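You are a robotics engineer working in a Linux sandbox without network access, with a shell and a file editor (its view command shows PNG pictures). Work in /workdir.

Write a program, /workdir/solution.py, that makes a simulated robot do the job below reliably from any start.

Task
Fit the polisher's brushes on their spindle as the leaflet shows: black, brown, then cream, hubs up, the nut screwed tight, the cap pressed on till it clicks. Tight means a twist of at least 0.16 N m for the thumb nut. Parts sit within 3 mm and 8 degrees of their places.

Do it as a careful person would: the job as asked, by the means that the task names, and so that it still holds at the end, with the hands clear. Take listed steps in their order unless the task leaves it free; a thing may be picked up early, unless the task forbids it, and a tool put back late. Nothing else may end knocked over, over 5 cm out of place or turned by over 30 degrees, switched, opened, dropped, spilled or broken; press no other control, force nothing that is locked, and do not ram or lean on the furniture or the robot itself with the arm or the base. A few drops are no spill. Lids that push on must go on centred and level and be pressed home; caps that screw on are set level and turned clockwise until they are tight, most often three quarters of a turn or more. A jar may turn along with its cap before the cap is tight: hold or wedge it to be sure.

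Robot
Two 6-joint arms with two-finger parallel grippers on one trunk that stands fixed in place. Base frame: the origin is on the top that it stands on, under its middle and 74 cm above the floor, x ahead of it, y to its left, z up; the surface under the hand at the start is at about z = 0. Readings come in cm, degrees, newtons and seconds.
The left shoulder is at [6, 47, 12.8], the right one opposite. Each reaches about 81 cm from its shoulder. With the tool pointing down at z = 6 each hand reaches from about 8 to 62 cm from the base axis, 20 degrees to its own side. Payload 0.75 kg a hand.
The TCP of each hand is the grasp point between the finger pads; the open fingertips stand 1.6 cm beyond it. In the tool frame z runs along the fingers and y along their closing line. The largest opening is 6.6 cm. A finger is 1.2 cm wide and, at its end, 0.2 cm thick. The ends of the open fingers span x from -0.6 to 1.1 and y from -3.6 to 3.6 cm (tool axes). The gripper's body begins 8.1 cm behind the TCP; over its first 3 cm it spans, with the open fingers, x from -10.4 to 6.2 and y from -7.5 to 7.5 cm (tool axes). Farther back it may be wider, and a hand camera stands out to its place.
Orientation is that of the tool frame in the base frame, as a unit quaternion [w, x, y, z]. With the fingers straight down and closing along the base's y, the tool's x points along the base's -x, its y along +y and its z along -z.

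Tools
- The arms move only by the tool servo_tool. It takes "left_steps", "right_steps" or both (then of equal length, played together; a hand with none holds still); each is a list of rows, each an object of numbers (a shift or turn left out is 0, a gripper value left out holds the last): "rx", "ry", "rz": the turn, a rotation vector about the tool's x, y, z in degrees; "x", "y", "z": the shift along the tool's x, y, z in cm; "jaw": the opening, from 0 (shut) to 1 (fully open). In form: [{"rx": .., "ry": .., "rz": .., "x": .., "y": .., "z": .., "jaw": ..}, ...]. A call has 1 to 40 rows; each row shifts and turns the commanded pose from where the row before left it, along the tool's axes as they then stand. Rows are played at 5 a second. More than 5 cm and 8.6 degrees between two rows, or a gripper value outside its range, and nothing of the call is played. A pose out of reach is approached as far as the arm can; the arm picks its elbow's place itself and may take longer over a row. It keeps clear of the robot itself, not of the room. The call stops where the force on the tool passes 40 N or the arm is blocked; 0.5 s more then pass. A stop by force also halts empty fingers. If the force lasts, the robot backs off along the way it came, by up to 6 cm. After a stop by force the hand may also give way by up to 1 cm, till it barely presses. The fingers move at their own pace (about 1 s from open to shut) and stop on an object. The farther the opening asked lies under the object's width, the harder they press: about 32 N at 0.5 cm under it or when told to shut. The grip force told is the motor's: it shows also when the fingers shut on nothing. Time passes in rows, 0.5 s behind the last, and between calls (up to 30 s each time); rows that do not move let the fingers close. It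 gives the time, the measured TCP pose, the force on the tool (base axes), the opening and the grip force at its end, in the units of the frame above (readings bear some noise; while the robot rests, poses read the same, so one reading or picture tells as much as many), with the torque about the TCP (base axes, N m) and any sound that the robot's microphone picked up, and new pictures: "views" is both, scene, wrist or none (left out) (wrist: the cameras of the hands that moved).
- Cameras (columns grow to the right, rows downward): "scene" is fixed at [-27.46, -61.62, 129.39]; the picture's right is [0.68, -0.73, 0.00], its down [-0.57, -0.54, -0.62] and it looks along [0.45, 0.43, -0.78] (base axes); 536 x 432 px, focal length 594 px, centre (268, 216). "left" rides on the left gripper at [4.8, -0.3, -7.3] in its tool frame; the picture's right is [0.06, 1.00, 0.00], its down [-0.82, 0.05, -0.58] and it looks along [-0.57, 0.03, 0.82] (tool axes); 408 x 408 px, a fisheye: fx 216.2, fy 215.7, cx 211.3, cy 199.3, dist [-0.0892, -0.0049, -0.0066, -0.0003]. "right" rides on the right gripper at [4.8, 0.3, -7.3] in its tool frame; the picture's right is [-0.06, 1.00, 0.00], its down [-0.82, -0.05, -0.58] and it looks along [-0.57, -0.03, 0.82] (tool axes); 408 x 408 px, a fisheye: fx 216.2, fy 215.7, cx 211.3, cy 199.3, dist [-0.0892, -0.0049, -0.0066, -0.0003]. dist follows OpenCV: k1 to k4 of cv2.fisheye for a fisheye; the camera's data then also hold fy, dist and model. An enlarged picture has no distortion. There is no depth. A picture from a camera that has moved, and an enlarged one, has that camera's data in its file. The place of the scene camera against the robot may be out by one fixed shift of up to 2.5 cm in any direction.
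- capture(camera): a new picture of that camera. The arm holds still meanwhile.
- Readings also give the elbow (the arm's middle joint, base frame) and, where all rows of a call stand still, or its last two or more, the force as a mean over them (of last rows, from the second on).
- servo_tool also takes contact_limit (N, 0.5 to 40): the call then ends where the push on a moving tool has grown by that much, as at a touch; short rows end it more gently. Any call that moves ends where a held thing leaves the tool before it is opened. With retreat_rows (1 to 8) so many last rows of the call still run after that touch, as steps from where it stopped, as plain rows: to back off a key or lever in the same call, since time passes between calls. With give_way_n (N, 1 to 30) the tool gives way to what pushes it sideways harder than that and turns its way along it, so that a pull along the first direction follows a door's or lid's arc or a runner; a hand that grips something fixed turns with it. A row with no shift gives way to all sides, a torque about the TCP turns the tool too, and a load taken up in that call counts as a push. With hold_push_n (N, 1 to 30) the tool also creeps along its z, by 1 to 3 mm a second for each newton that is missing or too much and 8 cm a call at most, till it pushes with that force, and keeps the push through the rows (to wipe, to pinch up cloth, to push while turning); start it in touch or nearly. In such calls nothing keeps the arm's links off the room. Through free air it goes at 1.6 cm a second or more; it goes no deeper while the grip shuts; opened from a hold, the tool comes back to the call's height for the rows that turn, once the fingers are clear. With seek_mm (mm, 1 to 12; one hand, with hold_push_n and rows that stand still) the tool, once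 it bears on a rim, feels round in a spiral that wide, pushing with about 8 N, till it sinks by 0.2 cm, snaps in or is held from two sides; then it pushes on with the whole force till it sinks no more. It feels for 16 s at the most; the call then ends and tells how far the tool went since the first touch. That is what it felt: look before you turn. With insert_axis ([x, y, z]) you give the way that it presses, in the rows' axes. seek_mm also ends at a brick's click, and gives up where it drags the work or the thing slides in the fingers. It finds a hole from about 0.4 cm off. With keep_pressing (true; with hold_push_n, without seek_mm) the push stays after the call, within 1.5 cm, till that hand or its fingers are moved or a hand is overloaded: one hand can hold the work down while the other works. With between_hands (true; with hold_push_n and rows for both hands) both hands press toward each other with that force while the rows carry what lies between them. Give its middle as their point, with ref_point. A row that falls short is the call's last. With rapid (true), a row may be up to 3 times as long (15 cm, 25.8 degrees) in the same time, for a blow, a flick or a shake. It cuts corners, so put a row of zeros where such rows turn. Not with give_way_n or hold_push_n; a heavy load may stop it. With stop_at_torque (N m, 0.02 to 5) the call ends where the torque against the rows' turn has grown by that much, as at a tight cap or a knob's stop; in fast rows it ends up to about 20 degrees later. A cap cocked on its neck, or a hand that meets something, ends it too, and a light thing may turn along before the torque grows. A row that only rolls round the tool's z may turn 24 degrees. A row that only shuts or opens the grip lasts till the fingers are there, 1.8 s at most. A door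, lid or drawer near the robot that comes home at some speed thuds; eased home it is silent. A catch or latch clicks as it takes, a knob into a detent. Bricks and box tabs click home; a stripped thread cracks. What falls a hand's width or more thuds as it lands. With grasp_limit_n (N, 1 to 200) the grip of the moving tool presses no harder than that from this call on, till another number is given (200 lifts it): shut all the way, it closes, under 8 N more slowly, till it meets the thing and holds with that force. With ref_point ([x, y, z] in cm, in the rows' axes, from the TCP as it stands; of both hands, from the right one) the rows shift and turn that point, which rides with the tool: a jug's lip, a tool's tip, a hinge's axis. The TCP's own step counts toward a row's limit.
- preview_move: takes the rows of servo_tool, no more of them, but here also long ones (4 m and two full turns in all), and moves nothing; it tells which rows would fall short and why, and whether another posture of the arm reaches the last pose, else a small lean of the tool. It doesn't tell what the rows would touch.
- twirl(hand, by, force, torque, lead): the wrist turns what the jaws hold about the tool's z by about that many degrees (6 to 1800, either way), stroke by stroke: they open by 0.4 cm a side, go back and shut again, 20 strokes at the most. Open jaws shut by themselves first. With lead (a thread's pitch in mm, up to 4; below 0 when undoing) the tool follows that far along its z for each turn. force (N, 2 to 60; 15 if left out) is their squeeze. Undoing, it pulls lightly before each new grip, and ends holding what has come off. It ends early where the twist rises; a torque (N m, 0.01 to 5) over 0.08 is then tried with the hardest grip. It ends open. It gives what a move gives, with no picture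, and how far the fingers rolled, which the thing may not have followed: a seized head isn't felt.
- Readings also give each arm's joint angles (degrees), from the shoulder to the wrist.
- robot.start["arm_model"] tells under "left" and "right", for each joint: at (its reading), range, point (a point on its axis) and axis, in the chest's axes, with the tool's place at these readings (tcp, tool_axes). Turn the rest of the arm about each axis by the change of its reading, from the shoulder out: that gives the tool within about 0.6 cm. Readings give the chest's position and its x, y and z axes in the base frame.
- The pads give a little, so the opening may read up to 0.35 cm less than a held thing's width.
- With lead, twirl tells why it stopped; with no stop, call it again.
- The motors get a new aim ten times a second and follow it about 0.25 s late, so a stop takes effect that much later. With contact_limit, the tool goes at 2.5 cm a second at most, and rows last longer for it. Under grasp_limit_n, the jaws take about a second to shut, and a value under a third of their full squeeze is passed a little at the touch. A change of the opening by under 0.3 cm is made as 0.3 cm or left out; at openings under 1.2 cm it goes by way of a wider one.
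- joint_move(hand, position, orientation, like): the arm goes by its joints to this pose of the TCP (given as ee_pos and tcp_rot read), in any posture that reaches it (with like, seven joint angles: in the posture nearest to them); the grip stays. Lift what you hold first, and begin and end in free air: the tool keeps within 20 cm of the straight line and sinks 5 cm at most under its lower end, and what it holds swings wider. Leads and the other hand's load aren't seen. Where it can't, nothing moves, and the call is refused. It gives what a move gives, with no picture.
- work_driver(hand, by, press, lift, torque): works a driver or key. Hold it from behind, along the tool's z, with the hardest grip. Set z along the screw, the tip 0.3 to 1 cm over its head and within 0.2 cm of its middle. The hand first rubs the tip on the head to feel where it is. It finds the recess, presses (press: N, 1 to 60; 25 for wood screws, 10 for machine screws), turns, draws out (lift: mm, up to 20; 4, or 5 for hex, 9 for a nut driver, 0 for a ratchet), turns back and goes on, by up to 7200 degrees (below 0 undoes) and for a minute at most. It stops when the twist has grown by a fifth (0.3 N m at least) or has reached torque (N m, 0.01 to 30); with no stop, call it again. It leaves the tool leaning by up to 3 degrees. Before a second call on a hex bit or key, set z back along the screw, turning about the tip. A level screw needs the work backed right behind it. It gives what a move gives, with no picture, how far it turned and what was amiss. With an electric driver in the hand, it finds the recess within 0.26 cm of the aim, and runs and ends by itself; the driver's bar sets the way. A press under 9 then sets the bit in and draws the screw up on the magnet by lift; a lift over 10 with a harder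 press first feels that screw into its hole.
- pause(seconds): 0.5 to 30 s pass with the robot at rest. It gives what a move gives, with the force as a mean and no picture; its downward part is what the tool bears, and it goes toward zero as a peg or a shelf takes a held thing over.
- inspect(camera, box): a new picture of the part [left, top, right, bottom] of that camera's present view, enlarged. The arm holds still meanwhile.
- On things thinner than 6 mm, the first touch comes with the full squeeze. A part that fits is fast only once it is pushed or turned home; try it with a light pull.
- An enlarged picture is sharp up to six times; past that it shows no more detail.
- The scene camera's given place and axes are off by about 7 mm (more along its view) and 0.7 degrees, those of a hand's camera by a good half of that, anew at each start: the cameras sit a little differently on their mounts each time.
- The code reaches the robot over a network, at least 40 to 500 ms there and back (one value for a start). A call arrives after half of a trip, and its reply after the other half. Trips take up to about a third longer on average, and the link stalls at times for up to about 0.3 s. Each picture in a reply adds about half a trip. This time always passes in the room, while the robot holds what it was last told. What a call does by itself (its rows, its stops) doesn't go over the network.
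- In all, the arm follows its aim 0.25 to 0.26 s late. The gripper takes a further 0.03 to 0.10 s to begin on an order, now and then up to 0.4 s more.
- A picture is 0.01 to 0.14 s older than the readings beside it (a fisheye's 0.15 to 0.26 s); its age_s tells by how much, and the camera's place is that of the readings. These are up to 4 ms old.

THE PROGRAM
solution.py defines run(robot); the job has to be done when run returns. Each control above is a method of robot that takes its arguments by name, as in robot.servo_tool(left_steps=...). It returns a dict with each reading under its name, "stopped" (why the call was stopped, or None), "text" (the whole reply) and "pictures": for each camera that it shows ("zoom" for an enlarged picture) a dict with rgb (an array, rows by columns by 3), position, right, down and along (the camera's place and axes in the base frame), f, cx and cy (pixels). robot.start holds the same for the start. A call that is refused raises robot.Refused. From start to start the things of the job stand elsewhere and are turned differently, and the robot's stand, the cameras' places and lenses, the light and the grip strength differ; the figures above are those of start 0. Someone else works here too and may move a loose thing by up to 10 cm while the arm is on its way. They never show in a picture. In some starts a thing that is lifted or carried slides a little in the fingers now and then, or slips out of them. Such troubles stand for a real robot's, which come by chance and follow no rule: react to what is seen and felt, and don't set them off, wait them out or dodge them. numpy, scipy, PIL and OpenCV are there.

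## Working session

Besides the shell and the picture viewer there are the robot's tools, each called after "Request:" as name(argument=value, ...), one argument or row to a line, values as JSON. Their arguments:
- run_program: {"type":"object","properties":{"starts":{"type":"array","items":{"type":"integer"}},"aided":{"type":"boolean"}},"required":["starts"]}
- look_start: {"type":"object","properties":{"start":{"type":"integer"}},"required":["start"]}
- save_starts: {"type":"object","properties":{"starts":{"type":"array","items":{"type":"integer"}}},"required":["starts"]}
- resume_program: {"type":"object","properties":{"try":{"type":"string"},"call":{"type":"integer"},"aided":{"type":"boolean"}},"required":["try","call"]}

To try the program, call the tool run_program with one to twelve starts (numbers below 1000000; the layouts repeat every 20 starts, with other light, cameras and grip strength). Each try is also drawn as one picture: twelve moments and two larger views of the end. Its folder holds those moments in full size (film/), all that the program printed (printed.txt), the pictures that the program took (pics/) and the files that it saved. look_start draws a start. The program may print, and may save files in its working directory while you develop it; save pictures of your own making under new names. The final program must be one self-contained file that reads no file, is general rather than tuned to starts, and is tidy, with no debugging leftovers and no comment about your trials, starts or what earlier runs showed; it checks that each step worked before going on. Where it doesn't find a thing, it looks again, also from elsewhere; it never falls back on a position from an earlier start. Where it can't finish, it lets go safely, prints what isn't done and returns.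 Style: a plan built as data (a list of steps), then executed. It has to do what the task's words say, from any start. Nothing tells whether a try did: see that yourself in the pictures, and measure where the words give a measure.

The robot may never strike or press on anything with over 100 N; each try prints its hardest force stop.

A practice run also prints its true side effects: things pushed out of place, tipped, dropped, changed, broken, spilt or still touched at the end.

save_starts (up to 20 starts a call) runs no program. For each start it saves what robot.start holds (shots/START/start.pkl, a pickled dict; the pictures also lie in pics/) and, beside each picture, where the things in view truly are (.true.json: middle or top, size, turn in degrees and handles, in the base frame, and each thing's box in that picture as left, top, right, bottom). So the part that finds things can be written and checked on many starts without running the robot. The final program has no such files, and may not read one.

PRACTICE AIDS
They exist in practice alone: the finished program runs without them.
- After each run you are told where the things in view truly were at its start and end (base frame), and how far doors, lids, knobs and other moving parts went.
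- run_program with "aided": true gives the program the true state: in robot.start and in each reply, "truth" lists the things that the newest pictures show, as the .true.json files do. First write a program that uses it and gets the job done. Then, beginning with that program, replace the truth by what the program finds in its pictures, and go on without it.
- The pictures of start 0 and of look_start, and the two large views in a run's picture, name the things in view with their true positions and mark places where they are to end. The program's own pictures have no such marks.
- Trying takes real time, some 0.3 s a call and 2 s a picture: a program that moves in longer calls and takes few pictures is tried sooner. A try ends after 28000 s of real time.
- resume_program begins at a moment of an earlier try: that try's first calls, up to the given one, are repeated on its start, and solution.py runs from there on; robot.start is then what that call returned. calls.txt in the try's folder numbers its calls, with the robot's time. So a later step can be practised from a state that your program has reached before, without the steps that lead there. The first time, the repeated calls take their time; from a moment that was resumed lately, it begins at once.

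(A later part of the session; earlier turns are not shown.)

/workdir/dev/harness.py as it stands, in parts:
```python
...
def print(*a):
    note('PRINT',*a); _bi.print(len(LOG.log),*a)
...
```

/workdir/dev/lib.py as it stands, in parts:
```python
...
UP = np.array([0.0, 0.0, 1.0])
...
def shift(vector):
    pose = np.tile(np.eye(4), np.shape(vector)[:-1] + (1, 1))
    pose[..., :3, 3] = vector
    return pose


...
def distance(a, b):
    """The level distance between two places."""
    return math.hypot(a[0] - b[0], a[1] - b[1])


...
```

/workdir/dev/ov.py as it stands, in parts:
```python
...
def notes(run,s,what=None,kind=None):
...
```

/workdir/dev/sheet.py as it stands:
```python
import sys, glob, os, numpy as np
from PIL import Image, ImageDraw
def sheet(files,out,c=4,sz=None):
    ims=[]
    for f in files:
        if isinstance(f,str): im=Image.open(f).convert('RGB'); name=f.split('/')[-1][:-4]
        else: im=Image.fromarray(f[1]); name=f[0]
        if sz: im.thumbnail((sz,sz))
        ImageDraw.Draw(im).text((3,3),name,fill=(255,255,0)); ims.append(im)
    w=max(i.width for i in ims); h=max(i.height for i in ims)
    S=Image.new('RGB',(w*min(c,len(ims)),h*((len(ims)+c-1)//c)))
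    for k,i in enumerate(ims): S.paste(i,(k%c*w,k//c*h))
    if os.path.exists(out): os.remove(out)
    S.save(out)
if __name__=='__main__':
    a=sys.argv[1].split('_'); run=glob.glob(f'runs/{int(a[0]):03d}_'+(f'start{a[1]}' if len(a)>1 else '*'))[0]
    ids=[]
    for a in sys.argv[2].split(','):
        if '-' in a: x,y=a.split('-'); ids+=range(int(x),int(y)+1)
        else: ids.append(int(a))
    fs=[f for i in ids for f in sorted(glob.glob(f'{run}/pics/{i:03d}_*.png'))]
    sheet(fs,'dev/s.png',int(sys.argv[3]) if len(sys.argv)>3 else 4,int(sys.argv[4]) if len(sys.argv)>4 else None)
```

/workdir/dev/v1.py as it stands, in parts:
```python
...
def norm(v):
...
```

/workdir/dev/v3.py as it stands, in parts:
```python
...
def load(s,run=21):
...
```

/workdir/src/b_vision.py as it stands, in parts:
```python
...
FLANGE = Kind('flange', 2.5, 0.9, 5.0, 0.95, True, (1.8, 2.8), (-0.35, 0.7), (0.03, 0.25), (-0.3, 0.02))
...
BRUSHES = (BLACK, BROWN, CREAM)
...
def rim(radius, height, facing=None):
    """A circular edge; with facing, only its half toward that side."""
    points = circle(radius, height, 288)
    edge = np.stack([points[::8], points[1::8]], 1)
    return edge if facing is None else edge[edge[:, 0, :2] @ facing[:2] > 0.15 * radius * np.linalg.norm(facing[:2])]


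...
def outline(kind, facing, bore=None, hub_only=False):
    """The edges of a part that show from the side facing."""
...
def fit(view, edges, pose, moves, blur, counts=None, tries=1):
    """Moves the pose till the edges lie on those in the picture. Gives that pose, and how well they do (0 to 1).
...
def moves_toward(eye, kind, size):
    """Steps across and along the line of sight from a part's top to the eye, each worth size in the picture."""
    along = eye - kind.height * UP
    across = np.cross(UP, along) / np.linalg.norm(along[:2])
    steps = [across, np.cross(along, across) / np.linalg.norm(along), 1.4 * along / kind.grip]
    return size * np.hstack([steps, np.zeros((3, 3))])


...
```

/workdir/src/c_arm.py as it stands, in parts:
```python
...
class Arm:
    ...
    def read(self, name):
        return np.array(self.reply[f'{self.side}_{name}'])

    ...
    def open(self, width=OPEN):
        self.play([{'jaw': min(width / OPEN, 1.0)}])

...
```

```bash
cd /workdir && ls runs | tail -14 && ls runs/023_start1 && grep -v "settle" runs/023_start1/notes.txt | cut -c1-210 | tail -75
```

```text
022_start0
022_start3
023_start1
023_start10
023_start11
023_start12
023_start2
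023_start3
023_start4
023_start5
023_start6
023_start7
023_start8
023_start9
calls.txt
film
film.png
log.pkl
notes.txt
pics
printed.txt
solution.py
[300]   height flange 17.1 -> 17.12 q 0.35 ([30.8, 1.0, 17.6], -32.0, 0)
[301] pick bearing left [48.81 -1.24  0.  ] lean 30 swing -16
[306]   close bearing [48.81 -1.24  0.  ] -> [48.86 -1.33 -0.06] q 0.82 ([48.9, -1.7, 0.5], -22.0, 0)
[312]   take 2.81 33.0 in tool [ 0.1 -0.   0.9] [ 0.2 -0.8  5.5]
[317]   held bearing d [ 0.12 -0.05  0.03] at [30.94  1.3  24.35] tilt 0.7 yaw 3.0 q 0.76 ([30.9, 1.0, 24.7], -17.0, 1)
[325]   sink 21.2 0.0 [0. 0.] True [-0.03 -0.03 20.11] [-1.2  0.1  1.4]
[326]   held bearing d [-0.04  0.02 -0.02] at [30.83  1.28 20.09] tilt 2.1 yaw 3.2 q 0.46 ([30.8, 1.0, 20.5], -17.0, 2)
[329]   sink 18.55 0 [0 0] False [-0.05 -0.04 18.65] [-2.1  7.3 14.4]
[329]     relax [30.77  1.3  19.5 ] swing 0 [-2.1  7.3 14.4] [0.25 0.12 0.01]
[333]   height bearing 18.5 -> 18.68 q 0.5 ([30.8, 1.0, 19.1], -17.0, 1)
[345]     push 8 [30.93  1.31 19.49] [-2.1  6.1  8.2]
[346]     push 12 [30.9   1.36 19.43] [ 3.2 -6.5 11.5]
[347]     push 16 [30.92  1.31 19.09] [-5.1  7.2 13.8]
[348]     push 20 [30.86  1.36 18.95] [ 4.5 -9.8 16.7]
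[349]     push 24 [30.87  1.36 18.81] [-4.6  9.1 23.1]
[353]   height bearing 18.0 -> 17.94 q 0.44 ([30.8, 1.0, 18.4], -17.0, 0)
[355] pick thumb nut left [ 43.34 -13.19   0.  ] lean 50 swing -40
[360]   close thumb nut [ 43.34 -13.19   0.  ] -> [ 43.32 -13.43  -0.09] q 0.77 ([43.3, -13.6, 0.7], -146.0, 0)
[366]   take 3.23 33.1 in tool [ 0.01 -0.01  0.96] [ 5.4 -3.9  5.6]
[368] put thumb nut left [48. 48.  0.]
[371]   held thumb nut d [0.07 0.06 0.07] at [44.94 50.16  6.75] tilt 1.0 yaw 7.0 q 0.79 ([45.3, 49.8, 7.5], -77.0, 1)
[378] pick thumb nut left [48. 48.  0.] lean 30 swing -16
[383]   close thumb nut [48. 48.  0.] -> [48.05 48.01 -0.28] q 0.73 ([48.3, 47.7, 0.7], -78.0, 0)
[388]   take 3.31 33.1 in tool [-0.06  0.    1.  ] [-0.2 -0.7  3.8]
[393]   held thumb nut d [0.04 0.12 0.17] at [30.89  1.16 23.53] tilt 0.9 yaw 12.8 q 0.79 ([30.8, 0.9, 24.2], -132.0, 1)
[400]   sink 21.2 0.0 [0. 0.] True [-0.03  0.02 20.9 ] [-1.5  0.7  0. ]
[401]   held thumb nut d [-0.03  0.   -0.04] at [30.88  1.29 20.86] tilt 0.2 yaw 13.3 q 0.81 ([30.8, 1.0, 21.6], -132.0, 0)
[403]   sink 19.95 0 [0 0] True [-0.02 -0.02 19.85] [-3.8  8.5 11.5]
[403]     relax [30.8   1.27 20.8 ] swing 0 [-3.8  8.5 11.5] [0.23 0.17 0.03]
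[407]   height thumb nut 19.9 -> 19.94 q 0.52 ([30.8, 1.0, 20.6], -132.0, 0)
[414]     relax [30.81  1.23 19.98] swing -56 [-6.   6.4  0.2] [-0.13 -0.26  0.1 ]
[421]     relax [30.75  1.15 19.99] swing -56 [-4.9  4.8 -0.6] [-0.18 -0.33  0.1 ]
[428]     relax [30.8   1.2  19.92] swing -56 [-5.6  6.6 -0.1] [-0.16 -0.27  0.09]
[435]     relax [30.76  1.14 19.95] swing -56 [-5.4  5.5 -0.3] [-0.24 -0.3   0.09]
[441]     relax [30.75  1.11 19.95] swing -56 [-4.4  2.5 -1.5] [-0.21 -0.24  0.1 ]
[449]     relax [30.81  1.22 19.94] swing -56 [-4.6  7.6 -3.5] [-0.21 -0.25  0.11]
[457]     relax [30.89  1.4  20.04] swing -56 [-5.3  8.   0.3] [-0.2  -0.22  0.05]
[465]     relax [30.77  1.16 20.02] swing -55 [-2.6  4.  -0.5] [0.04 0.06 0.08]
[473]     relax [30.8   1.19 19.93] swing -56 [-3.1  2.4 -1.9] [-0.16 -0.12  0.07]
[479]     relax [30.75  1.11 20.  ] swing -56 [-5.1  4.6 -0.1] [-0.2  -0.16  0.11]
[485]     relax [30.82  1.26 20.05] swing -56 [-5.4  8.1  0. ] [-0.1  -0.2   0.06]
[491]     relax [30.78  1.18 19.92] swing -56 [-4.3  5.5 -4.1] [-0.16 -0.26  0.09]
[497]     relax [30.78  1.2  20.04] swing -55 [-4.7  4.9  1.3] [-0.21  0.05  0.11]
[505]     relax [30.76  1.15 20.12] swing -56 [-4.   2.2 -2. ] [-0.17 -0.2   0.11]
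[511]     relax [30.75  1.17 19.97] swing -57 [-5.7  5.  -0.3] [-0.25 -0.25  0.1 ]
[519]     relax [30.77  1.18 19.99] swing -56 [-5.1  5.8 -1.5] [-0.15 -0.26  0.07]
[525]     relax [30.74  1.12 19.99] swing -55 [-2.8  0.9 -3.8] [-0.07  0.24  0.1 ]
[531]     relax [30.77  1.14 20.03] swing -56 [-5.2  5.4 -1.6] [-0.2  -0.25  0.11]
[537]     relax [30.79  1.22 20.  ] swing -56 [-3.9  5.  -1.2] [-0.24 -0.23  0.06]
[543]    ! servo_tool stopped in row 9 (left hand): the torque grew by the amount asked; the commanded pose is now the measured one None 
[543]     relax [30.8   1.28 19.97] swing -7 [0.5 0.3 5.4] [ 0.09  0.2  -0.27]
[546]     relax [30.81  1.28 19.95] swing -13 [-5.4  6.8  0.1] [-0.08 -0.12  0.35]
[550] pick cap left [50.86 34.75  0.  ] lean 30 swing 0
[555]   close cap [50.86 34.75  0.  ] -> [50.93 34.61 -0.17] q 0.35 ([51.2, 34.3, 0.9], 7.0, 90)
[555] PRINT the cap is not where it was: trying again
[555] tour left 3 ['cap']
[564] pick cap left [50.85 34.78  0.  ] lean 30 swing 0
[568]   close cap [50.85 34.78  0.  ] -> [51.13 34.55 -0.38] q 0.36 ([51.2, 34.3, 0.9], 7.0, 90)
[568] PRINT the cap is not where it was: trying again
[568] tour left 3 ['cap']
[577] pick cap left [50.84 34.73  0.  ] lean 30 swing 0
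[581]   close cap [50.84 34.73  0.  ] -> [51.12 34.55 -0.36] q 0.35 ([51.2, 34.3, 0.9], 7.0, 90)
[581] PRINT the cap is not where it was: trying again
[581] tour left 3 ['cap']
[590] pick cap left [50.89 34.73  0.  ] lean 30 swing 0
[594]   close cap [50.89 34.73  0.  ] -> [51.3  34.47 -0.59] q 0.31 ([51.2, 34.3, 0.9], 7.0, 90)
[594] PRINT the cap is not where it was: trying again
[594] tour left 3 ['cap']
[603] pick cap left [50.84 34.76  0.  ] lean 30 swing 0
[607]   close cap [50.84 34.76  0.  ] -> [51.41 34.47 -0.69] q 0.34 ([51.2, 34.3, 0.9], 7.0, 90)
[607] PRINT the cap is not where it was: trying again
[607] tour left 3 ['cap']
[616] pick cap left [50.87 34.8   0.  ] lean 30 swing 0
[620]   close cap [50.87 34.8   0.  ] -> [51.37 34.45 -0.63] q 0.34 ([51.2, 34.3, 0.9], 7.0, 90)
[620] PRINT Stopped: the cap is not where it was. Not done: set the cap on; press the cap till it clicks.
```

```bash
cd /workdir && cat runs/023_start1/printed.txt | tail -20; tail -5 runs/023_start1/calls.txt; ls runs/023_start1/film; python3 - <<'E'
import pickle
st,log,N=pickle.load(open('runs/023_start1/log.pkl','rb'))
print(st['truth'][:3])
for nm,k,r in log[::-1]:
    if r.get('truth'): 
        print(r['truth']); break
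E
```

```text
62 stopped in row 11 (left hand): the held thing left the tool; the commanded pose is now the measured one: trying again
147 stopped in row 9 (left hand): the held thing left the tool; the commanded pose is now the measured one: trying again
204 the brown brush lies askew in the fingers: trying again
555 the cap is not where it was: trying again
568 the cap is not where it was: trying again
581 the cap is not where it was: trying again
594 the cap is not where it was: trying again
607 the cap is not where it was: trying again
620 Stopped: the cap is not where it was. Not done: set the cap on; press the cap till it clicks.
cpu 30 calls 624
620 1165.2 s inspect
621 1167.0 s servo_tool
622 1169.7 s servo_tool
623 1174.7 s servo_tool
624 1175.8 s servo_tool
00_0s.png
01_44s.png
02_97s.png
03_141s.png
04_208s.png
05_286s.png
06_400s.png
07_548s.png
08_754s.png
09_883s.png
10_1033s.png
11_1176s.png
[{'name': 'brush flange', 'centre': [35.0, 24.8, 0.5], 'size': [5.0, 5.0, 0.9], 'yaw': -35.0, 'tilt': 0, 'foot_top_z': [0.0, 0.9]}, {'name': 'wheel brush', 'centre': [20.7, 1.1, 1.8], 'size': [10.4, 10.1, 3.6], 'yaw': -9.0, 'tilt': 0, 'foot_top_z': [0.0, 3.6]}, {'name': 'spacer ring', 'centre': [46.5, 4.0, 0.6], 'size': [3.0, 3.0, 1.2], 'yaw': 164.0, 'tilt': 0, 'foot_top_z': [0.0, 1.2]}]
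[{'name': 'brush flange', 'centre': [30.8, 1.0, 17.5], 'size': [5.0, 5.0, 0.9], 'yaw': -32.0, 'tilt': 0, 'foot_top_z': [17.1, 18.0]}, {'name': 'wheel brush', 'centre': [30.8, 1.0, 5.7], 'size': [10.4, 10.1, 3.6], 'yaw': 28.0, 'tilt': 0, 'foot_top_z': [3.9, 7.5]}, {'name': 'spacer ring', 'centre': [30.8, 1.0, 8.1], 'size': [3.0, 3.0, 1.2], 'yaw': 150.0, 'tilt': 0, 'foot_top_z': [7.5, 8.7]}, {'name': 'wheel brush', 'centre': [30.8, 1.0, 10.5], 'size': [10.4, 10.1, 3.6], 'yaw': 30.0, 'tilt': 0, 'foot_top_z': [8.7, 12.3]}, {'name': 'spacer ring', 'centre': [30.8, 1.0, 12.9], 'size': [3.0, 3.0, 1.2], 'yaw': -91.0, 'tilt': 0, 'foot_top_z': [12.3, 13.5]}, {'name': 'wheel brush', 'centre': [30.8, 1.0, 15.3], 'size': [10.4, 10.1, 3.6], 'yaw': 150.0, 'tilt': 0, 'foot_top_z': [13.5, 17.1]}, {'name': 'brush flange', 'centre': [30.8, 1.0, 3.5], 'size': [5.0, 5.0, 0.9], 'yaw': 30.0, 'tilt': 0, 'foot_top_z': [3.0, 3.9]}, {'name': 'ball bearing', 'centre': [30.8, 1.0, 18.4], 'size': [3.0, 3.0, 0.9], 'yaw': -17.0, 'tilt': 0, 'foot_top_z': [18.0, 18.9]}, {'name': 'thumb nut', 'centre': [30.8, 1.0, 19.7], 'size': [3.4, 3.4, 1.4], 'yaw': -179.0, 'tilt': 0, 'foot_top_z': [19.0, 20.4]}, {'name': 'end cap', 'centre': [51.2, 34.3, 0.9], 'size': [1.9, 1.9, 1.6], 'yaw': 7.0, 'tilt': 90, 'foot_top_z': [-0.2, 2.1]}]
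```

```bash
cd /workdir && grep -v "settle\|  tip\|sink" runs/023_start1/notes.txt | cut -c1-200 | head -70; for s in 1 2 3 4 5 6 7 8 9 10 11 12; do echo "== $s"; grep -B3 -A1 "left the tool" runs/023_start$s/notes.txt | grep -v "PRINT\|settle" | cut -c1-170; done
```

```text
[0]     relax [29.95 46.99 31.51] swing 169 [ 0.   0.3 -0.7] [ 0.01 -0.04 -0.03]
[1]     relax [ 29.99 -46.96  31.49] swing -180 [-0.5  0.1 -0.5] [-0.01  0.    0.01]
[2] tour left 7 ['flange', 'black brush', 'spacer', 'brown brush', 'spacer', 'cream brush', 'flange', 'bearing', 'thumb nut', 'cap']
[18] tour right 7 ['flange', 'black brush', 'spacer', 'brown brush', 'spacer', 'cream brush', 'flange', 'bearing', 'thumb nut', 'cap']
[34] survey 14 [('flange', 8), ('flange', 6), ('black brush', 6), ('brown brush', 4), ('cream brush', 3), ('spacer', 7), ('spacer', 5), ('bearing', 4), ('thumb nut', 7), ('cap', 8), ('spindle', 5)] [3
[46] spindle [30.91  1.25  0.  ] 0.7 left 52.1 [array([-0.07,  0.38, -0.03,  1.69,  1.7 , -2.66,  0.2 , -0.16,  0.09, -0.15,  0.05,  0.6 , -0.03, -0.07, -0.08]), array([ 0.91,  0.11, -0.05, -1.14, -1.
[48] pick cap left [36.63  6.09  0.  ] lean 0 swing 40
[53]   close cap [36.63  6.09  0.  ] -> [36.71  5.99 -0.11] q 0.75 ([36.7, 5.7, 0.8], -14.0, 0)
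[57]   take 1.82 12.7 in tool [-0.03  0.01  0.7 ] [-1.   1.3  1.9]
[59] put cap left [48. 46.  0.]
[61]    ! servo_tool stopped in row 11 (left hand): the held thing left the tool; the commanded pose is now the measured one thud 
[61]     relax [46.4  34.76 31.07] swing 38 [-1.   0.9 -0.9] [ 0.04 -0.08  0.05]
[62] PRINT stopped in row 11 (left hand): the held thing left the tool; the commanded pose is now the measured one: trying again
[63] tour left 3 ['cap']
[71] pick flange left [38.35 -1.37  0.  ] lean 30 swing -80
[75]   close flange [38.35 -1.37  0.  ] -> [38.32 -1.57 -0.08] q 0.71 ([38.4, -1.8, 0.5], -52.0, 0)
[81]   take 4.86 33.5 in tool [ 0.22 -0.    0.96] [-5.5  5.9  3.5]
[86]   held flange d [0.09 0.01 0.04] at [30.76  1.41 23.82] tilt 0.7 yaw 52.3 q 0.72 ([30.6, 1.2, 24.3], 22.0, 0)
[94]   held flange d [-0.03 -0.01  0.02] at [31.    1.35 21.15] tilt 0.3 yaw 1.9 q 0.71 ([30.9, 1.1, 21.6], 31.0, 0)
[98]     relax [30.9   1.11 11.89] swing 7 [ 0.5 -0.8  2.1] [0.08 0.08 0.  ]
[102]   height flange 3.0 -> 3.04 q 0.52 ([30.8, 1.0, 3.5], 30.0, 0)
[103] pick black brush left [20.64  1.33  0.  ] lean 30 swing 0
[108]   close black brush [20.64  1.33  0.  ] -> [20.69  1.2  -0.04] q 0.58 ([20.7, 1.1, 1.8], -9.0, 0)
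[114]   take 3.69 33.1 in tool [ 0.18 -0.    0.96] [-1.3  0.   6.2]
[119]   held black brush d [0.05 0.1  0.08] at [31.08  1.56 23.7 ] tilt 0.7 yaw 32.8 q 0.56 ([31.0, 1.3, 25.5], 1.0, 0)
[125]   held black brush d [-0.01 -0.04  0.01] at [30.84  1.29 20.92] tilt 0.1 yaw 59.3 q 0.59 ([30.7, 1.0, 22.7], 29.0, 1)
[128]     relax [30.91  1.2  11.42] swing 30 [-0.6 -0.2  1. ] [0.09 0.11 0.09]
[132]   height black brush 3.9 -> 3.85 q 0.43 ([30.8, 1.0, 5.7], 28.0, 0)
[133] pick spacer left [46.4   4.42  0.  ] lean 30 swing -8
[138]   close spacer [46.4   4.42  0.  ] -> [46.52  4.21 -0.25] q 0.68 ([46.5, 4.0, 0.6], 164.0, 0)
[143]   take 2.89 33.1 in tool [ 0.08 -0.01  0.97] [-2.8  1.7  3.9]
[146]    ! servo_tool stopped in row 9 (left hand): the held thing left the tool; the commanded pose is now the measured one thud 
[146]     relax [44.61  7.15 30.67] swing -8 [ 2.5 -1.6  1.8] [ 0.13  0.08 -0.02]
[147] PRINT stopped in row 9 (left hand): the held thing left the tool; the commanded pose is now the measured one: trying again
[148] tour left 3 ['spacer']
[156] pick spacer left [44.59  9.7   0.  ] lean 30 swing 0
[160]   close spacer [44.59  9.7   0.  ] -> [44.7   9.63 -0.15] q 0.71 ([44.8, 9.3, 0.6], 162.0, 0)
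[164]   take 2.89 32.3 in tool [-0.   -0.    0.89] [-1.   0.1  4.4]
[169]   held spacer d [0.1  0.03 0.03] at [30.76  1.03 24.05] tilt 0.2 yaw 57.1 q 0.78 ([30.6, 0.8, 24.6], 145.0, 0)
[172]   held spacer d [-0.01  0.   -0.06] at [31.    1.26 20.69] tilt 0.3 yaw 58.9 q 0.77 ([30.9, 1.0, 21.3], 149.0, 0)
[175]     relax [30.77  1.22 11.27] swing 6 [ 0.7 -1.3  1.9] [0.08 0.04 0.01]
[179]   height spacer 7.5 -> 7.51 q 0.48 ([30.8, 1.0, 8.1], 150.0, 0)
[180] pick brown brush left [ 26.24 -20.51   0.  ] lean 35 swing 0
[185]   close brown brush [ 26.24 -20.51   0.  ] -> [ 26.26 -20.61   0.03] q 0.59 ([26.1, -20.8, 1.8], 38.0, 0)
[191]   take 3.69 32.5 in tool [0.13 0.   1.04] [-3.2  7.9  1.8]
[196]   held brown brush d [0.01 0.08 0.03] at [30.93  1.44 24.55] tilt 0.2 yaw 21.9 q 0.64 ([30.8, 1.2, 26.3], 50.0, 1)
[204]   held brown brush d [0.05 0.49 0.73] at [30.8   1.76 21.83] tilt 18.5 yaw 24.8 q 0.68 ([30.7, 1.0, 22.9], 28.0, 0)
[204] PRINT the brown brush lies askew in the fingers: trying again
[204]     relax [30.7   1.22 24.53] swing -21 [-0.3  0.2  0.2] [ 0.16  0.01 -0.04]
[211]   height brown brush 8.7 -> 8.69 q 0.47 ([30.8, 1.0, 10.5], 30.0, 0)
[212] pick spacer left [ 13.41 -14.07   0.  ] lean 30 swing -32
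[217]   close spacer [ 13.41 -14.07   0.  ] -> [ 13.39 -14.15   0.06] q 0.72 ([13.3, -14.2, 0.6], -119.0, 0)
[222]   take 2.85 33.0 in tool [ 0.05 -0.    0.89] [-1.4  1.9  0.4]
[227]   held spacer d [ 0.12 -0.04  0.  ] at [30.98  1.26 24.13] tilt 0.3 yaw 23.7 q 0.76 ([30.8, 1.1, 24.7], -66.0, 0)
[235]   held spacer d [-0.02 -0.02  0.03] at [30.94  1.21 20.91] tilt 0.6 yaw 1.0 q 0.79 ([30.8, 1.0, 21.5], -89.0, 0)
[238]     relax [30.77  1.27 13.57] swing -23 [ 1.7 -3.5  2. ] [ 0.03  0.02 -0.03]
[242]   height spacer 12.3 -> 12.35 q 0.47 ([30.8, 1.0, 12.9], -91.0, 0)
[243] pick cream brush left [15.04 24.32  0.  ] lean 30 swing -8
[248]   close cream brush [15.04 24.32  0.  ] -> [15.11 24.19  0.05] q 0.53 ([15.2, 24.1, 1.8], 117.0, 0)
[252]   take 3.65 33.0 in tool [ 0.14 -0.01  0.9 ] [-1.2 -0.7  1.4]
[257]   held cream brush d [0.07 0.03 0.01] at [30.87  1.35 23.29] tilt 1.1 yaw 42.3 q 0.64 ([30.8, 1.1, 25.1], 131.0, 1)
[262]   held cream brush d [-0.07  0.07 -0.02] at [30.82  1.28 20.95] tilt 0.3 yaw 0.3 q 0.62 ([30.7, 1.0, 22.7], 150.0, 0)
[268]     relax [30.89  1.15 16.96] swing 22 [-2.5  3.7  2.8] [0.16 0.07 0.01]
[272]   height cream brush 13.5 -> 13.51 q 0.35 ([30.8, 1.0, 15.3], 150.0, 0)
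[273] pick flange left [34.74 25.17  0.  ] lean 25 swing 0
[278]   close flange [34.74 25.17  0.  ] -> [34.85 25.04 -0.12] q 0.69 ([35.0, 24.8, 0.5], -35.0, 0)
[283]   take 4.86 32.8 in tool [0.22 0.   1.02] [-1.4  0.   5. ]
[288]   held flange d [0.04 0.07 0.06] at [30.97  1.27 23.42] tilt 1.0 yaw 30.8 q 0.68 ([30.8, 1.0, 23.9], -60.0, 1)
[294]   held flange d [ 0.04 -0.04  0.01] at [30.94  1.15 20.92] tilt 0.3 yaw 2.6 q 0.69 ([30.8, 0.9, 21.4], -30.0, 0)
[296]     relax [30.96  1.1  18.04] swing 28 [-0.4  1.1  3. ] [0.15 0.11 0.06]
== 1
[57]   take 1.82 12.7 in tool [-0.03  0.01  0.7 ] [-1.   1.3  1.9]
[59] put cap left [48. 46.  0.]
[61]    ! servo_tool stopped in row 11 (left hand): the held thing left the tool; the commanded pose is now the measured one thud 
[61]     relax [46.4  34.76 31.07] swing 38 [-1.   0.9 -0.9] [ 0.04 -0.08  0.05]
[63] tour left 3 ['cap']
--
[143]   take 2.89 33.1 in tool [ 0.08 -0.01  0.97] [-2.8  1.7  3.9]
[146]    ! servo_tool stopped in row 9 (left hand): the held thing left the tool; the commanded pose is now the measured one thud 
[146]     relax [44.61  7.15 30.67] swing -8 [ 2.5 -1.6  1.8] [ 0.13  0.08 -0.02]
[148] tour left 3 ['spacer']
== 2
[175]   take 3.71 27.5 in tool [ 0.16 -0.01  0.97] [-1.3 -0.8  7.3]
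[177] put brown brush right [16.  0.  0.]
[180]   held brown brush d [-0.17  0.16 -0.09] at [15.43 -1.68  7.42] tilt 0.3 yaw 20.8 q 0.58 ([15.5, -1.6, 9.2], 52.0, 0)
[181]    ! servo_tool stopped in row 3 (right hand): the held thing left the tool; the commanded pose is now the measured one None 
[181]     relax [15.85 -0.35  7.21] swing 0 [0.1 0.3 1.7] [-0.11  0.   -0.02]
[183] tour left 3 ['brown brush']
--
[296]   take 4.89 26.9 in tool [0.06 0.   0.94] [ 0.8 -0.9  6.4]
[297]    ! servo_tool stopped in row 5 (right hand): the held thing left the tool; the commanded pose is now the measured one None 
[297]     relax [ 46.77 -35.87   3.65] swing 1 [ 0.5  0.6 -3.3] [-0.02 -0.04  0.02]
[299] tour right 3 ['flange']
--
[433]   take 3.23 27.5 in tool [0.14 0.   0.95] [0.7 0.4 7. ]
[436]    ! servo_tool stopped in row 9 (left hand): the held thing left the tool; the commanded pose is now the measured one thud 
[436]     relax [13.14  2.33 30.81] swing -34 [ 1.  -0.4  0.4] [-0.01  0.03  0.01]
[438] tour left 3 ['thumb nut']
== 3
== 4
== 5
[209]   take 3.7 32.8 in tool [ 0.04 -0.01  0.94] [-2.5 -0.3  4. ]
[212]    ! servo_tool stopped in row 9 (left hand): the held thing left the tool; the commanded pose is now the measured one thud 
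[212]     relax [45.43 46.38 30.93] swing 0 [-0.7  0.3 -1.1] [ 0.02 -0.11  0.  ]
[214] tour left 3 ['brown brush']
== 6
[56]   take 4.83 32.5 in tool [0.19 0.   1.  ] [-0.5  0.3  3.1]
[59]    ! servo_tool stopped in row 5 (left hand): the held thing left the tool; the commanded pose is now the measured one None 
[59]     relax [28.63 23.51 19.42] swing -16 [ 0.1  0.  -2.1] [-0.08 -0.08  0.03]
[61] tour left 3 ['flange']
== 7
== 8
[150]   take 3.69 24.1 in tool [0.15 0.   1.09] [3.2 2.4 0.4]
[152] put brown brush right [12.  8.  0.]
[153]    ! servo_tool stopped in row 9 (right hand): the held thing left the tool; the commanded pose is now the measured one thud 
[153]     relax [ 24.26 -29.05  30.82] swing 1 [0.1 0.5 0.7] [-0.01  0.   -0.04]
[155] tour right 3 ['brown brush']
== 9
[87]   take 3.67 33.3 in tool [ 0.1  -0.01  1.05] [-2.2  1.1  3.7]
[92]   held black brush d [ 0.28 -0.29 -0.26] at [36.4   0.49 22.95] tilt 0.7 yaw 40.4 q 0.5 ([36.2, 0.8, 24.8], -170.0, 0)
[95]    ! servo_tool stopped in row 2 (left hand): the held thing left the tool; the commanded pose is now the measured one thud 
[95]     relax [35.66  1.04 25.93] swing 21 [-0.4  0.8 -0.5] [-0.11 -0.06 -0.04]
[101]   height black brush 3.9 -> 3.72 q 0.49 ([35.8, 1.0, 5.7], -149.0, 0)
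--
[197]   take 3.67 32.9 in tool [ 0.06 -0.    0.97] [-0.6 -1.7  5.2]
[198]    ! servo_tool stopped in row 4 (right hand): the held thing left the tool; the commanded pose is now the measured one None 
[198]     relax [  5.18 -12.42   6.29] swing -24 [ 0.3 -0.3 -2.9] [ 0.13 -0.03  0.07]
[200] tour right 3 ['brown brush']
== 10
== 11
== 12
[170]   take 3.68 33.3 in tool [-0.04  0.    0.91] [-1.   0.8  4.3]
[173]    ! servo_tool stopped in row 9 (left hand): the held thing left the tool; the commanded pose is now the measured one thud 
[173]     relax [43.59 59.16 30.95] swing 0 [-0.8 -0.6 -1.4] [0.03 0.01 0.01]
[175] tour left 3 ['brown brush']
```

```bash
cd /workdir && for s in 11 4 7 9; do echo "== $s"; awk '/pick bearing/{f=1} /pick thumb/{if(g)f=0} /push/{g=1} f' runs/023_start$s/notes.txt | grep -v "settle" | awk '/held bearing/{h=1} h' | cut -c1-170 | head -34; done
```

```text
== 11
[324]   held bearing d [-0.04 -0.03 -0.05] at [35.78 11.12 23.88] tilt 0.2 yaw 27.0 q 0.75 ([35.8, 11.0, 24.3], -94.0, 0)
[328]   sink 21.2 0.0 [0. 0.] True [ 0.01  0.01 21.09] [-0.9  2.1  4.9]
[329]   held bearing d [-0.01  0.03  0.03] at [35.82 11.11 21.12] tilt 0.4 yaw 27.0 q 0.79 ([35.8, 11.0, 21.5], -94.0, 0)
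[332]   sink 18.55 0 [0 0] False [ 0.02 -0.02 19.35] [-7.8  9.1 13.9]
[332]     relax [35.85 11.08 20.3 ] swing 0 [-7.8  9.1 13.9] [0.14 0.1  0.02]
[336]   height bearing 18.5 -> 19.38 q 0.46 ([35.8, 11.0, 19.8], -94.0, 0)
[336] PRINT the bearing is not in its place: trying again
[340]   height bearing 18.5 -> 19.39 q 0.49 ([35.8, 11.0, 19.8], -94.0, 0)
[346]   take 2.81 32.5 in tool [ 0.22 -0.    1.11] [-1.8  3.7  2.4]
[347]   held bearing d [-0.06  0.   -0.01] at [35.79 11.11 19.38] tilt 0.1 yaw 60.0 q 0.55 ([35.8, 11.0, 19.8], -94.0, 0)
[350]   sink 18.55 0 [0 0] False [-0.   -0.01 19.34] [-6.2  7.4 16.5]
[350]     relax [35.88 11.06 20.46] swing 0 [-6.2  7.4 16.5] [0.22 0.15 0.07]
[354]   height bearing 18.5 -> 19.37 q 0.47 ([35.8, 11.0, 19.7], -95.0, 0)
[354] PRINT the bearing is not in its place: trying again
[358]   height bearing 18.5 -> 19.38 q 0.46 ([35.8, 11.0, 19.7], -95.0, 0)
[362]   take 2.81 33.1 in tool [-0.    0.    0.83] [-1.6  2.4  0.5]
[363]   held bearing d [-0.05 -0.02 -0.05] at [35.8  11.1  19.33] tilt 0.0 yaw 60.0 q 0.57 ([35.8, 11.0, 19.7], -95.0, 0)
[366]   sink 18.55 0 [0 0] False [-0.01 -0.   19.3 ] [-6.2  5.8 15.8]
[366]     relax [35.85 11.12 20.1 ] swing 0 [-6.2  5.8 15.8] [0.21 0.13 0.  ]
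[370]   height bearing 18.5 -> 19.32 q 0.48 ([35.8, 11.0, 19.7], -95.0, 0)
[370] PRINT the bearing is not in its place: trying again
[374]   height bearing 18.5 -> 19.36 q 0.48 ([35.8, 11.0, 19.7], -95.0, 0)
[380]   take 2.81 33.1 in tool [ 0.29 -0.    1.02] [-2.6  3.   0. ]
[381]   held bearing d [-0.06 -0.03 -0.04] at [35.8  11.09 19.32] tilt 0.1 yaw 60.0 q 0.56 ([35.8, 11.0, 19.7], -95.0, 0)
[384]   sink 18.55 0 [0 0] False [ 0.02 -0.03 19.29] [-6.   6.7 16.1]
[384]     relax [35.96 10.99 20.4 ] swing 0 [-6.   6.7 16.1] [0.23 0.11 0.01]
[388]   height bearing 18.5 -> 19.33 q 0.48 ([35.8, 11.0, 19.7], -95.0, 0)
[388] PRINT the bearing is not in its place: trying again
[392]   height bearing 18.5 -> 19.33 q 0.49 ([35.8, 11.0, 19.7], -95.0, 0)
[396]   take 2.81 33.5 in tool [0.01 0.   0.88] [-0.8  1.7  3.5]
[397]   held bearing d [-0.01 -0.03 -0.02] at [35.81 11.06 19.31] tilt 0.1 yaw 0.0 q 0.56 ([35.8, 11.0, 19.7], -95.0, 0)
[400]   sink 18.55 0 [0 0] False [ 0.03 -0.02 19.29] [-7.3  7.9 15.4]
[400]     relax [35.81 11.11 20.11] swing 0 [-7.3  7.9 15.4] [0.2  0.14 0.01]
[404]   height bearing 18.5 -> 19.31 q 0.47 ([35.8, 11.0, 19.7], -95.0, 0)
== 4
[291]   held bearing d [ 0.05  0.04 -0.05] at [31.64 16.03 23.21] tilt 0.7 yaw 21.0 q 0.78 ([30.9, 16.0, 23.6], -142.0, 1)
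[297]   sink 21.2 0.0 [0. 0.] True [ 0.01 -0.01 20.24] [-2.1  1.9  1. ]
[298]   held bearing d [-0.    0.02 -0.02] at [31.53 15.98 20.22] tilt 0.7 yaw 21.1 q 0.58 ([30.8, 16.0, 20.7], -142.0, 1)
[300]   sink 18.55 0 [0 0] True [ 0.15  0.01 18.51] [-3.2  3.9 12.6]
[300]     relax [31.59 15.81 19.54] swing 0 [-3.2  3.9 12.6] [0.15 0.11 0.04]
[304]   height bearing 18.5 -> 18.77 q 0.49 ([30.8, 16.0, 19.1], -143.0, 1)
[315]     push 8 [31.59 16.02 19.52] [-4.5  6.   9.6]
[316]     push 12 [31.6  16.01 19.51] [-4.8  6.9 11.7]
[317]     push 16 [31.51 16.11 19.46] [ 4.7 -4.9 14.9]
[318]     push 20 [31.57 16.04 19.26] [-3.8  6.5 17.4]
[319]     push 24 [31.5  16.1  19.12] [ 3.9 -3.3 20.7]
[320]     push 28 [31.5  16.11 18.94] [ 6.4 -5.3 24.9]
[324]   height bearing 18.0 -> 17.92 q 0.4 ([30.8, 16.0, 18.6], -143.0, 5)
== 7
[322]   held bearing d [-0.11  0.03 -0.09] at [35.37 10.88 24.8 ] tilt 1.0 yaw 13.9 q 0.69 ([36.0, 10.9, 25.1], -33.0, 1)
[330]   sink 21.2 0.0 [0. 0.] False [ 0.29 -0.11 21.93] [ 0.2 -1.2 12.2]
[332]   held bearing d [ 0.02  0.01 -0.01] at [35.35 10.84 22.78] tilt 1.5 yaw 13.6 q 0.65 ([35.9, 10.9, 23.1], -33.0, 2)
[339]   sink 21.2 0.0 [0. 0.] True [-0.14 -0.02 21.12] [-1.8  1.3  2.3]
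[340]   held bearing d [ 0.01 -0.02 -0.  ] at [35.3  10.9  21.12] tilt 0.2 yaw 13.4 q 0.68 ([35.8, 11.0, 21.5], -34.0, 1)
[343]   sink 18.55 0 [0 0] False [-0.08 -0.01 18.72] [-7.2  8.6 11.7]
[343]     relax [35.36 10.92 19.56] swing 0 [-7.2  8.6 11.7] [0.21 0.15 0.04]
[347]   height bearing 18.5 -> 18.74 q 0.49 ([35.8, 11.0, 19.1], -35.0, 1)
[356]     push 8 [35.36 10.78 19.47] [ 0.9 -0.1 14.7]
[357]     push 12 [35.37 10.78 19.38] [ 0.7  0.5 16.9]
[358]     push 16 [35.38 10.8  19.24] [ 1.3 -1.5 19.6]
[359]     push 20 [35.3  10.85 19.19] [ 4.6 -5.4 17.9]
[360]     push 24 [35.31 10.84 18.84] [-2.2  3.3 24.5]
[364]   height bearing 18.0 -> 17.87 q 0.48 ([35.8, 11.0, 18.4], -35.0, 0)
== 9
[396]   held bearing d [ 0.01  0.02 -0.04] at [35.94  0.59 23.24] tilt 0.5 yaw 19.3 q 0.77 ([35.9, 0.7, 23.6], -5.0, 1)
[402]   sink 21.2 0.0 [0. 0.] False [ 0.07 -0.01 21.36] [-3.8  4.9 14.8]
[404]   held bearing d [-0.15  0.22  0.11] at [35.83  0.9  21.48] tilt 15.6 yaw 20.4 q 0.72 ([35.8, 0.9, 21.8], -8.0, 16)
[412]   sink 21.2 0.0 [0. 0.] False [ 0.36 -0.02 21.84] [ 2.1 -1.2 10.8]
[414]   held bearing d [ 0.01 -0.02 -0.03] at [36.05  0.55 22.34] tilt 4.4 yaw 19.8 q 0.72 ([36.0, 0.7, 22.7], -10.0, 5)
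[422]   sink 21.2 0.0 [0.15 0.  ] False [ 0.56 -0.02 21.84] [ 2.4 -4.6 11.5]
[424]   held bearing d [-0.03  0.01  0.04] at [35.99  0.59 22.97] tilt 1.8 yaw 19.0 q 0.7 ([36.0, 0.7, 23.3], -11.0, 2)
[426]   sink 21.2 0.0 [-0.15  0.  ] True [-0.15 -0.01 20.76] [-0.9  1.8  2.2]
[427]   held bearing d [ 0.32 -0.32 -0.38] at [36.2   0.53 20.38] tilt 12.3 yaw 19.7 q 0.55 ([35.8, 1.0, 21.1], -11.0, 1)
[427] PRINT the bearing lies askew in the fingers: trying again
[427]     relax [35.89  0.83 21.64] swing 0 [-0.9  1.8  2.2] [ 0.1   0.11 -0.03]
[434]   height bearing 18.5 -> 18.61 q 0.47 ([35.8, 1.0, 19.1], -11.0, 1)
[446]     push 8 [35.89  0.73 19.38] [-2.4  2.5  7.8]
[447]     push 12 [35.86  0.68 19.34] [-3.1  3.5 11.6]
[448]     push 16 [35.84  0.7  19.33] [ 2.  -5.4 14.2]
[449]     push 20 [35.86  0.76 19.18] [-0.4 -0.2 13. ]
[450]     push 24 [35.87  0.75 19.12] [ 2.8 -4.7 21. ]
[451]     push 28 [35.84  0.75 18.76] [-0.7 -0.2 21.9]
[455]   height bearing 18.0 -> 17.82 q 0.44 ([35.8, 1.0, 18.4], -11.0, 0)
```

```bash
cd /workdir && cat > dev/m6.py <<'E'
exec(open('dev/ov.py').read().split("if __name__=='__main__':\n    ims")[0])
def fh(view, kind, place, lowest, highest, mode):
    middle = place + (lowest + highest) / 2 * UP
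    eye = view.pose[:3, 3] - middle
    moves = [moves_toward(eye, kind, 0.06)[0], 0.08 * np.eye(6)[2]]
    r=0.66 if kind.hexagon else 0.525
    e=outline(kind, eye, hub_only=True) if mode==0 else outline(kind, eye, rim(r,kind.height,eye),hub_only=True) if mode==1 else outline(kind, eye, rim(r,kind.height,eye)[:0],hub_only=True)
    if mode==3:
        m=e.mean(1); f=eye[:2]/np.linalg.norm(eye[:2]); hidden=(m[:,:2]@f<0)&(abs(m[:,0]*f[1]-m[:,1]*f[0])<0.8); e=e[~hidden]
    pose, quality = fit(view, e, shift(middle), moves, 0.06, (3, math.ceil((highest - lowest) / 0.16)), 4)
    return pose[2, 3], quality
R={}
for s in range(1,13):
    for n in notes(23,s,['height']):
        k=n['k']
        if n['hi']-n['lo']>2: continue
        T=[t for t in n['truth'] if k.name.split()[-1] in t['name'] and (k is FLANGE)==('flange' in t['name'])]
        z=(n['lo']+n['hi'])/2
        T=min(T,key=lambda t:np.linalg.norm(np.array(t['centre'])-n['guess']-(z+k.height/2)*UP)) if T else None
        ok=T and abs(T['centre'][2]-z-k.height/2)<0.8 and distance(T['centre'],n['guess'])<1.5
        row=[]
        for mode in range(4):
            h,q=fh(n['view'],k,n['guess'],n['lo'],n['hi'],mode); h2,q2=fh(n['view'],k,n['guess'],n['lo']+1.3,n['hi']+1.3,mode) if k in BRUSHES else (0,0)
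            row+= [q,(h-T['centre'][2]+k.height/2) if ok else 0,q2]
        R.setdefault((k.name,bool(ok)),[]).append(row)
for k,v in R.items():
    v=np.array(v); print(k,len(v),'minq',v[:,0::3].min(0),'medq',np.median(v[:,0::3],0),'maxerr',abs(v[:,1::3]).max(0),'off max',v[:,2::3].max(0))
E
time python3 dev/m6.py
```

```text
('flange', True) 21 minq [0.35 0.39 0.46 0.51] medq [0.47 0.58 0.67 0.72] maxerr [0.22 0.22 0.22 0.22] off max [0. 0. 0. 0.]
('black brush', True) 13 minq [0.27 0.35 0.36 0.4 ] medq [0.39 0.5  0.5  0.55] maxerr [0.18 0.18 0.19 0.18] off max [0.37 0.43 0.49 0.48]
('spacer', True) 23 minq [0.38 0.48 0.59 0.69] medq [0.47 0.57 0.67 0.76] maxerr [0.1  0.1  0.11 0.1 ] off max [0. 0. 0. 0.]
('brown brush', True) 11 minq [0.3  0.35 0.36 0.37] medq [0.34 0.43 0.44 0.51] maxerr [0.11 0.1  0.11 0.11] off max [0.41 0.51 0.27 0.62]
('cream brush', True) 13 minq [0.25 0.32 0.31 0.34] medq [0.34 0.39 0.41 0.48] maxerr [0.05 0.06 0.08 0.06] off max [0.13 0.21 0.25 0.41]
('bearing', True) 27 minq [0.4  0.43 0.43 0.59] medq [0.48 0.53 0.54 0.65] maxerr [0.23 0.14 0.24 0.25] off max [0. 0. 0. 0.]
('thumb nut', True) 8 minq [0.49 0.6  0.59 0.55] medq [0.53 0.65 0.64 0.62] maxerr [0.06 0.06 0.05 0.06] off max [0. 0. 0. 0.]
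('cap', True) 7 minq [0.52 0.52 0.52 0.53] medq [0.68 0.68 0.68 0.66] maxerr [0.05 0.05 0.05 0.09] off max [0. 0. 0. 0.]
('bearing', False) 12 minq [0.1  0.08 0.09 0.08] medq [0.33 0.37 0.39 0.46] maxerr [0. 0. 0. 0.] off max [0. 0. 0. 0.]
real	0m22.081s
user	0m21.693s
sys	0m0.477s
```

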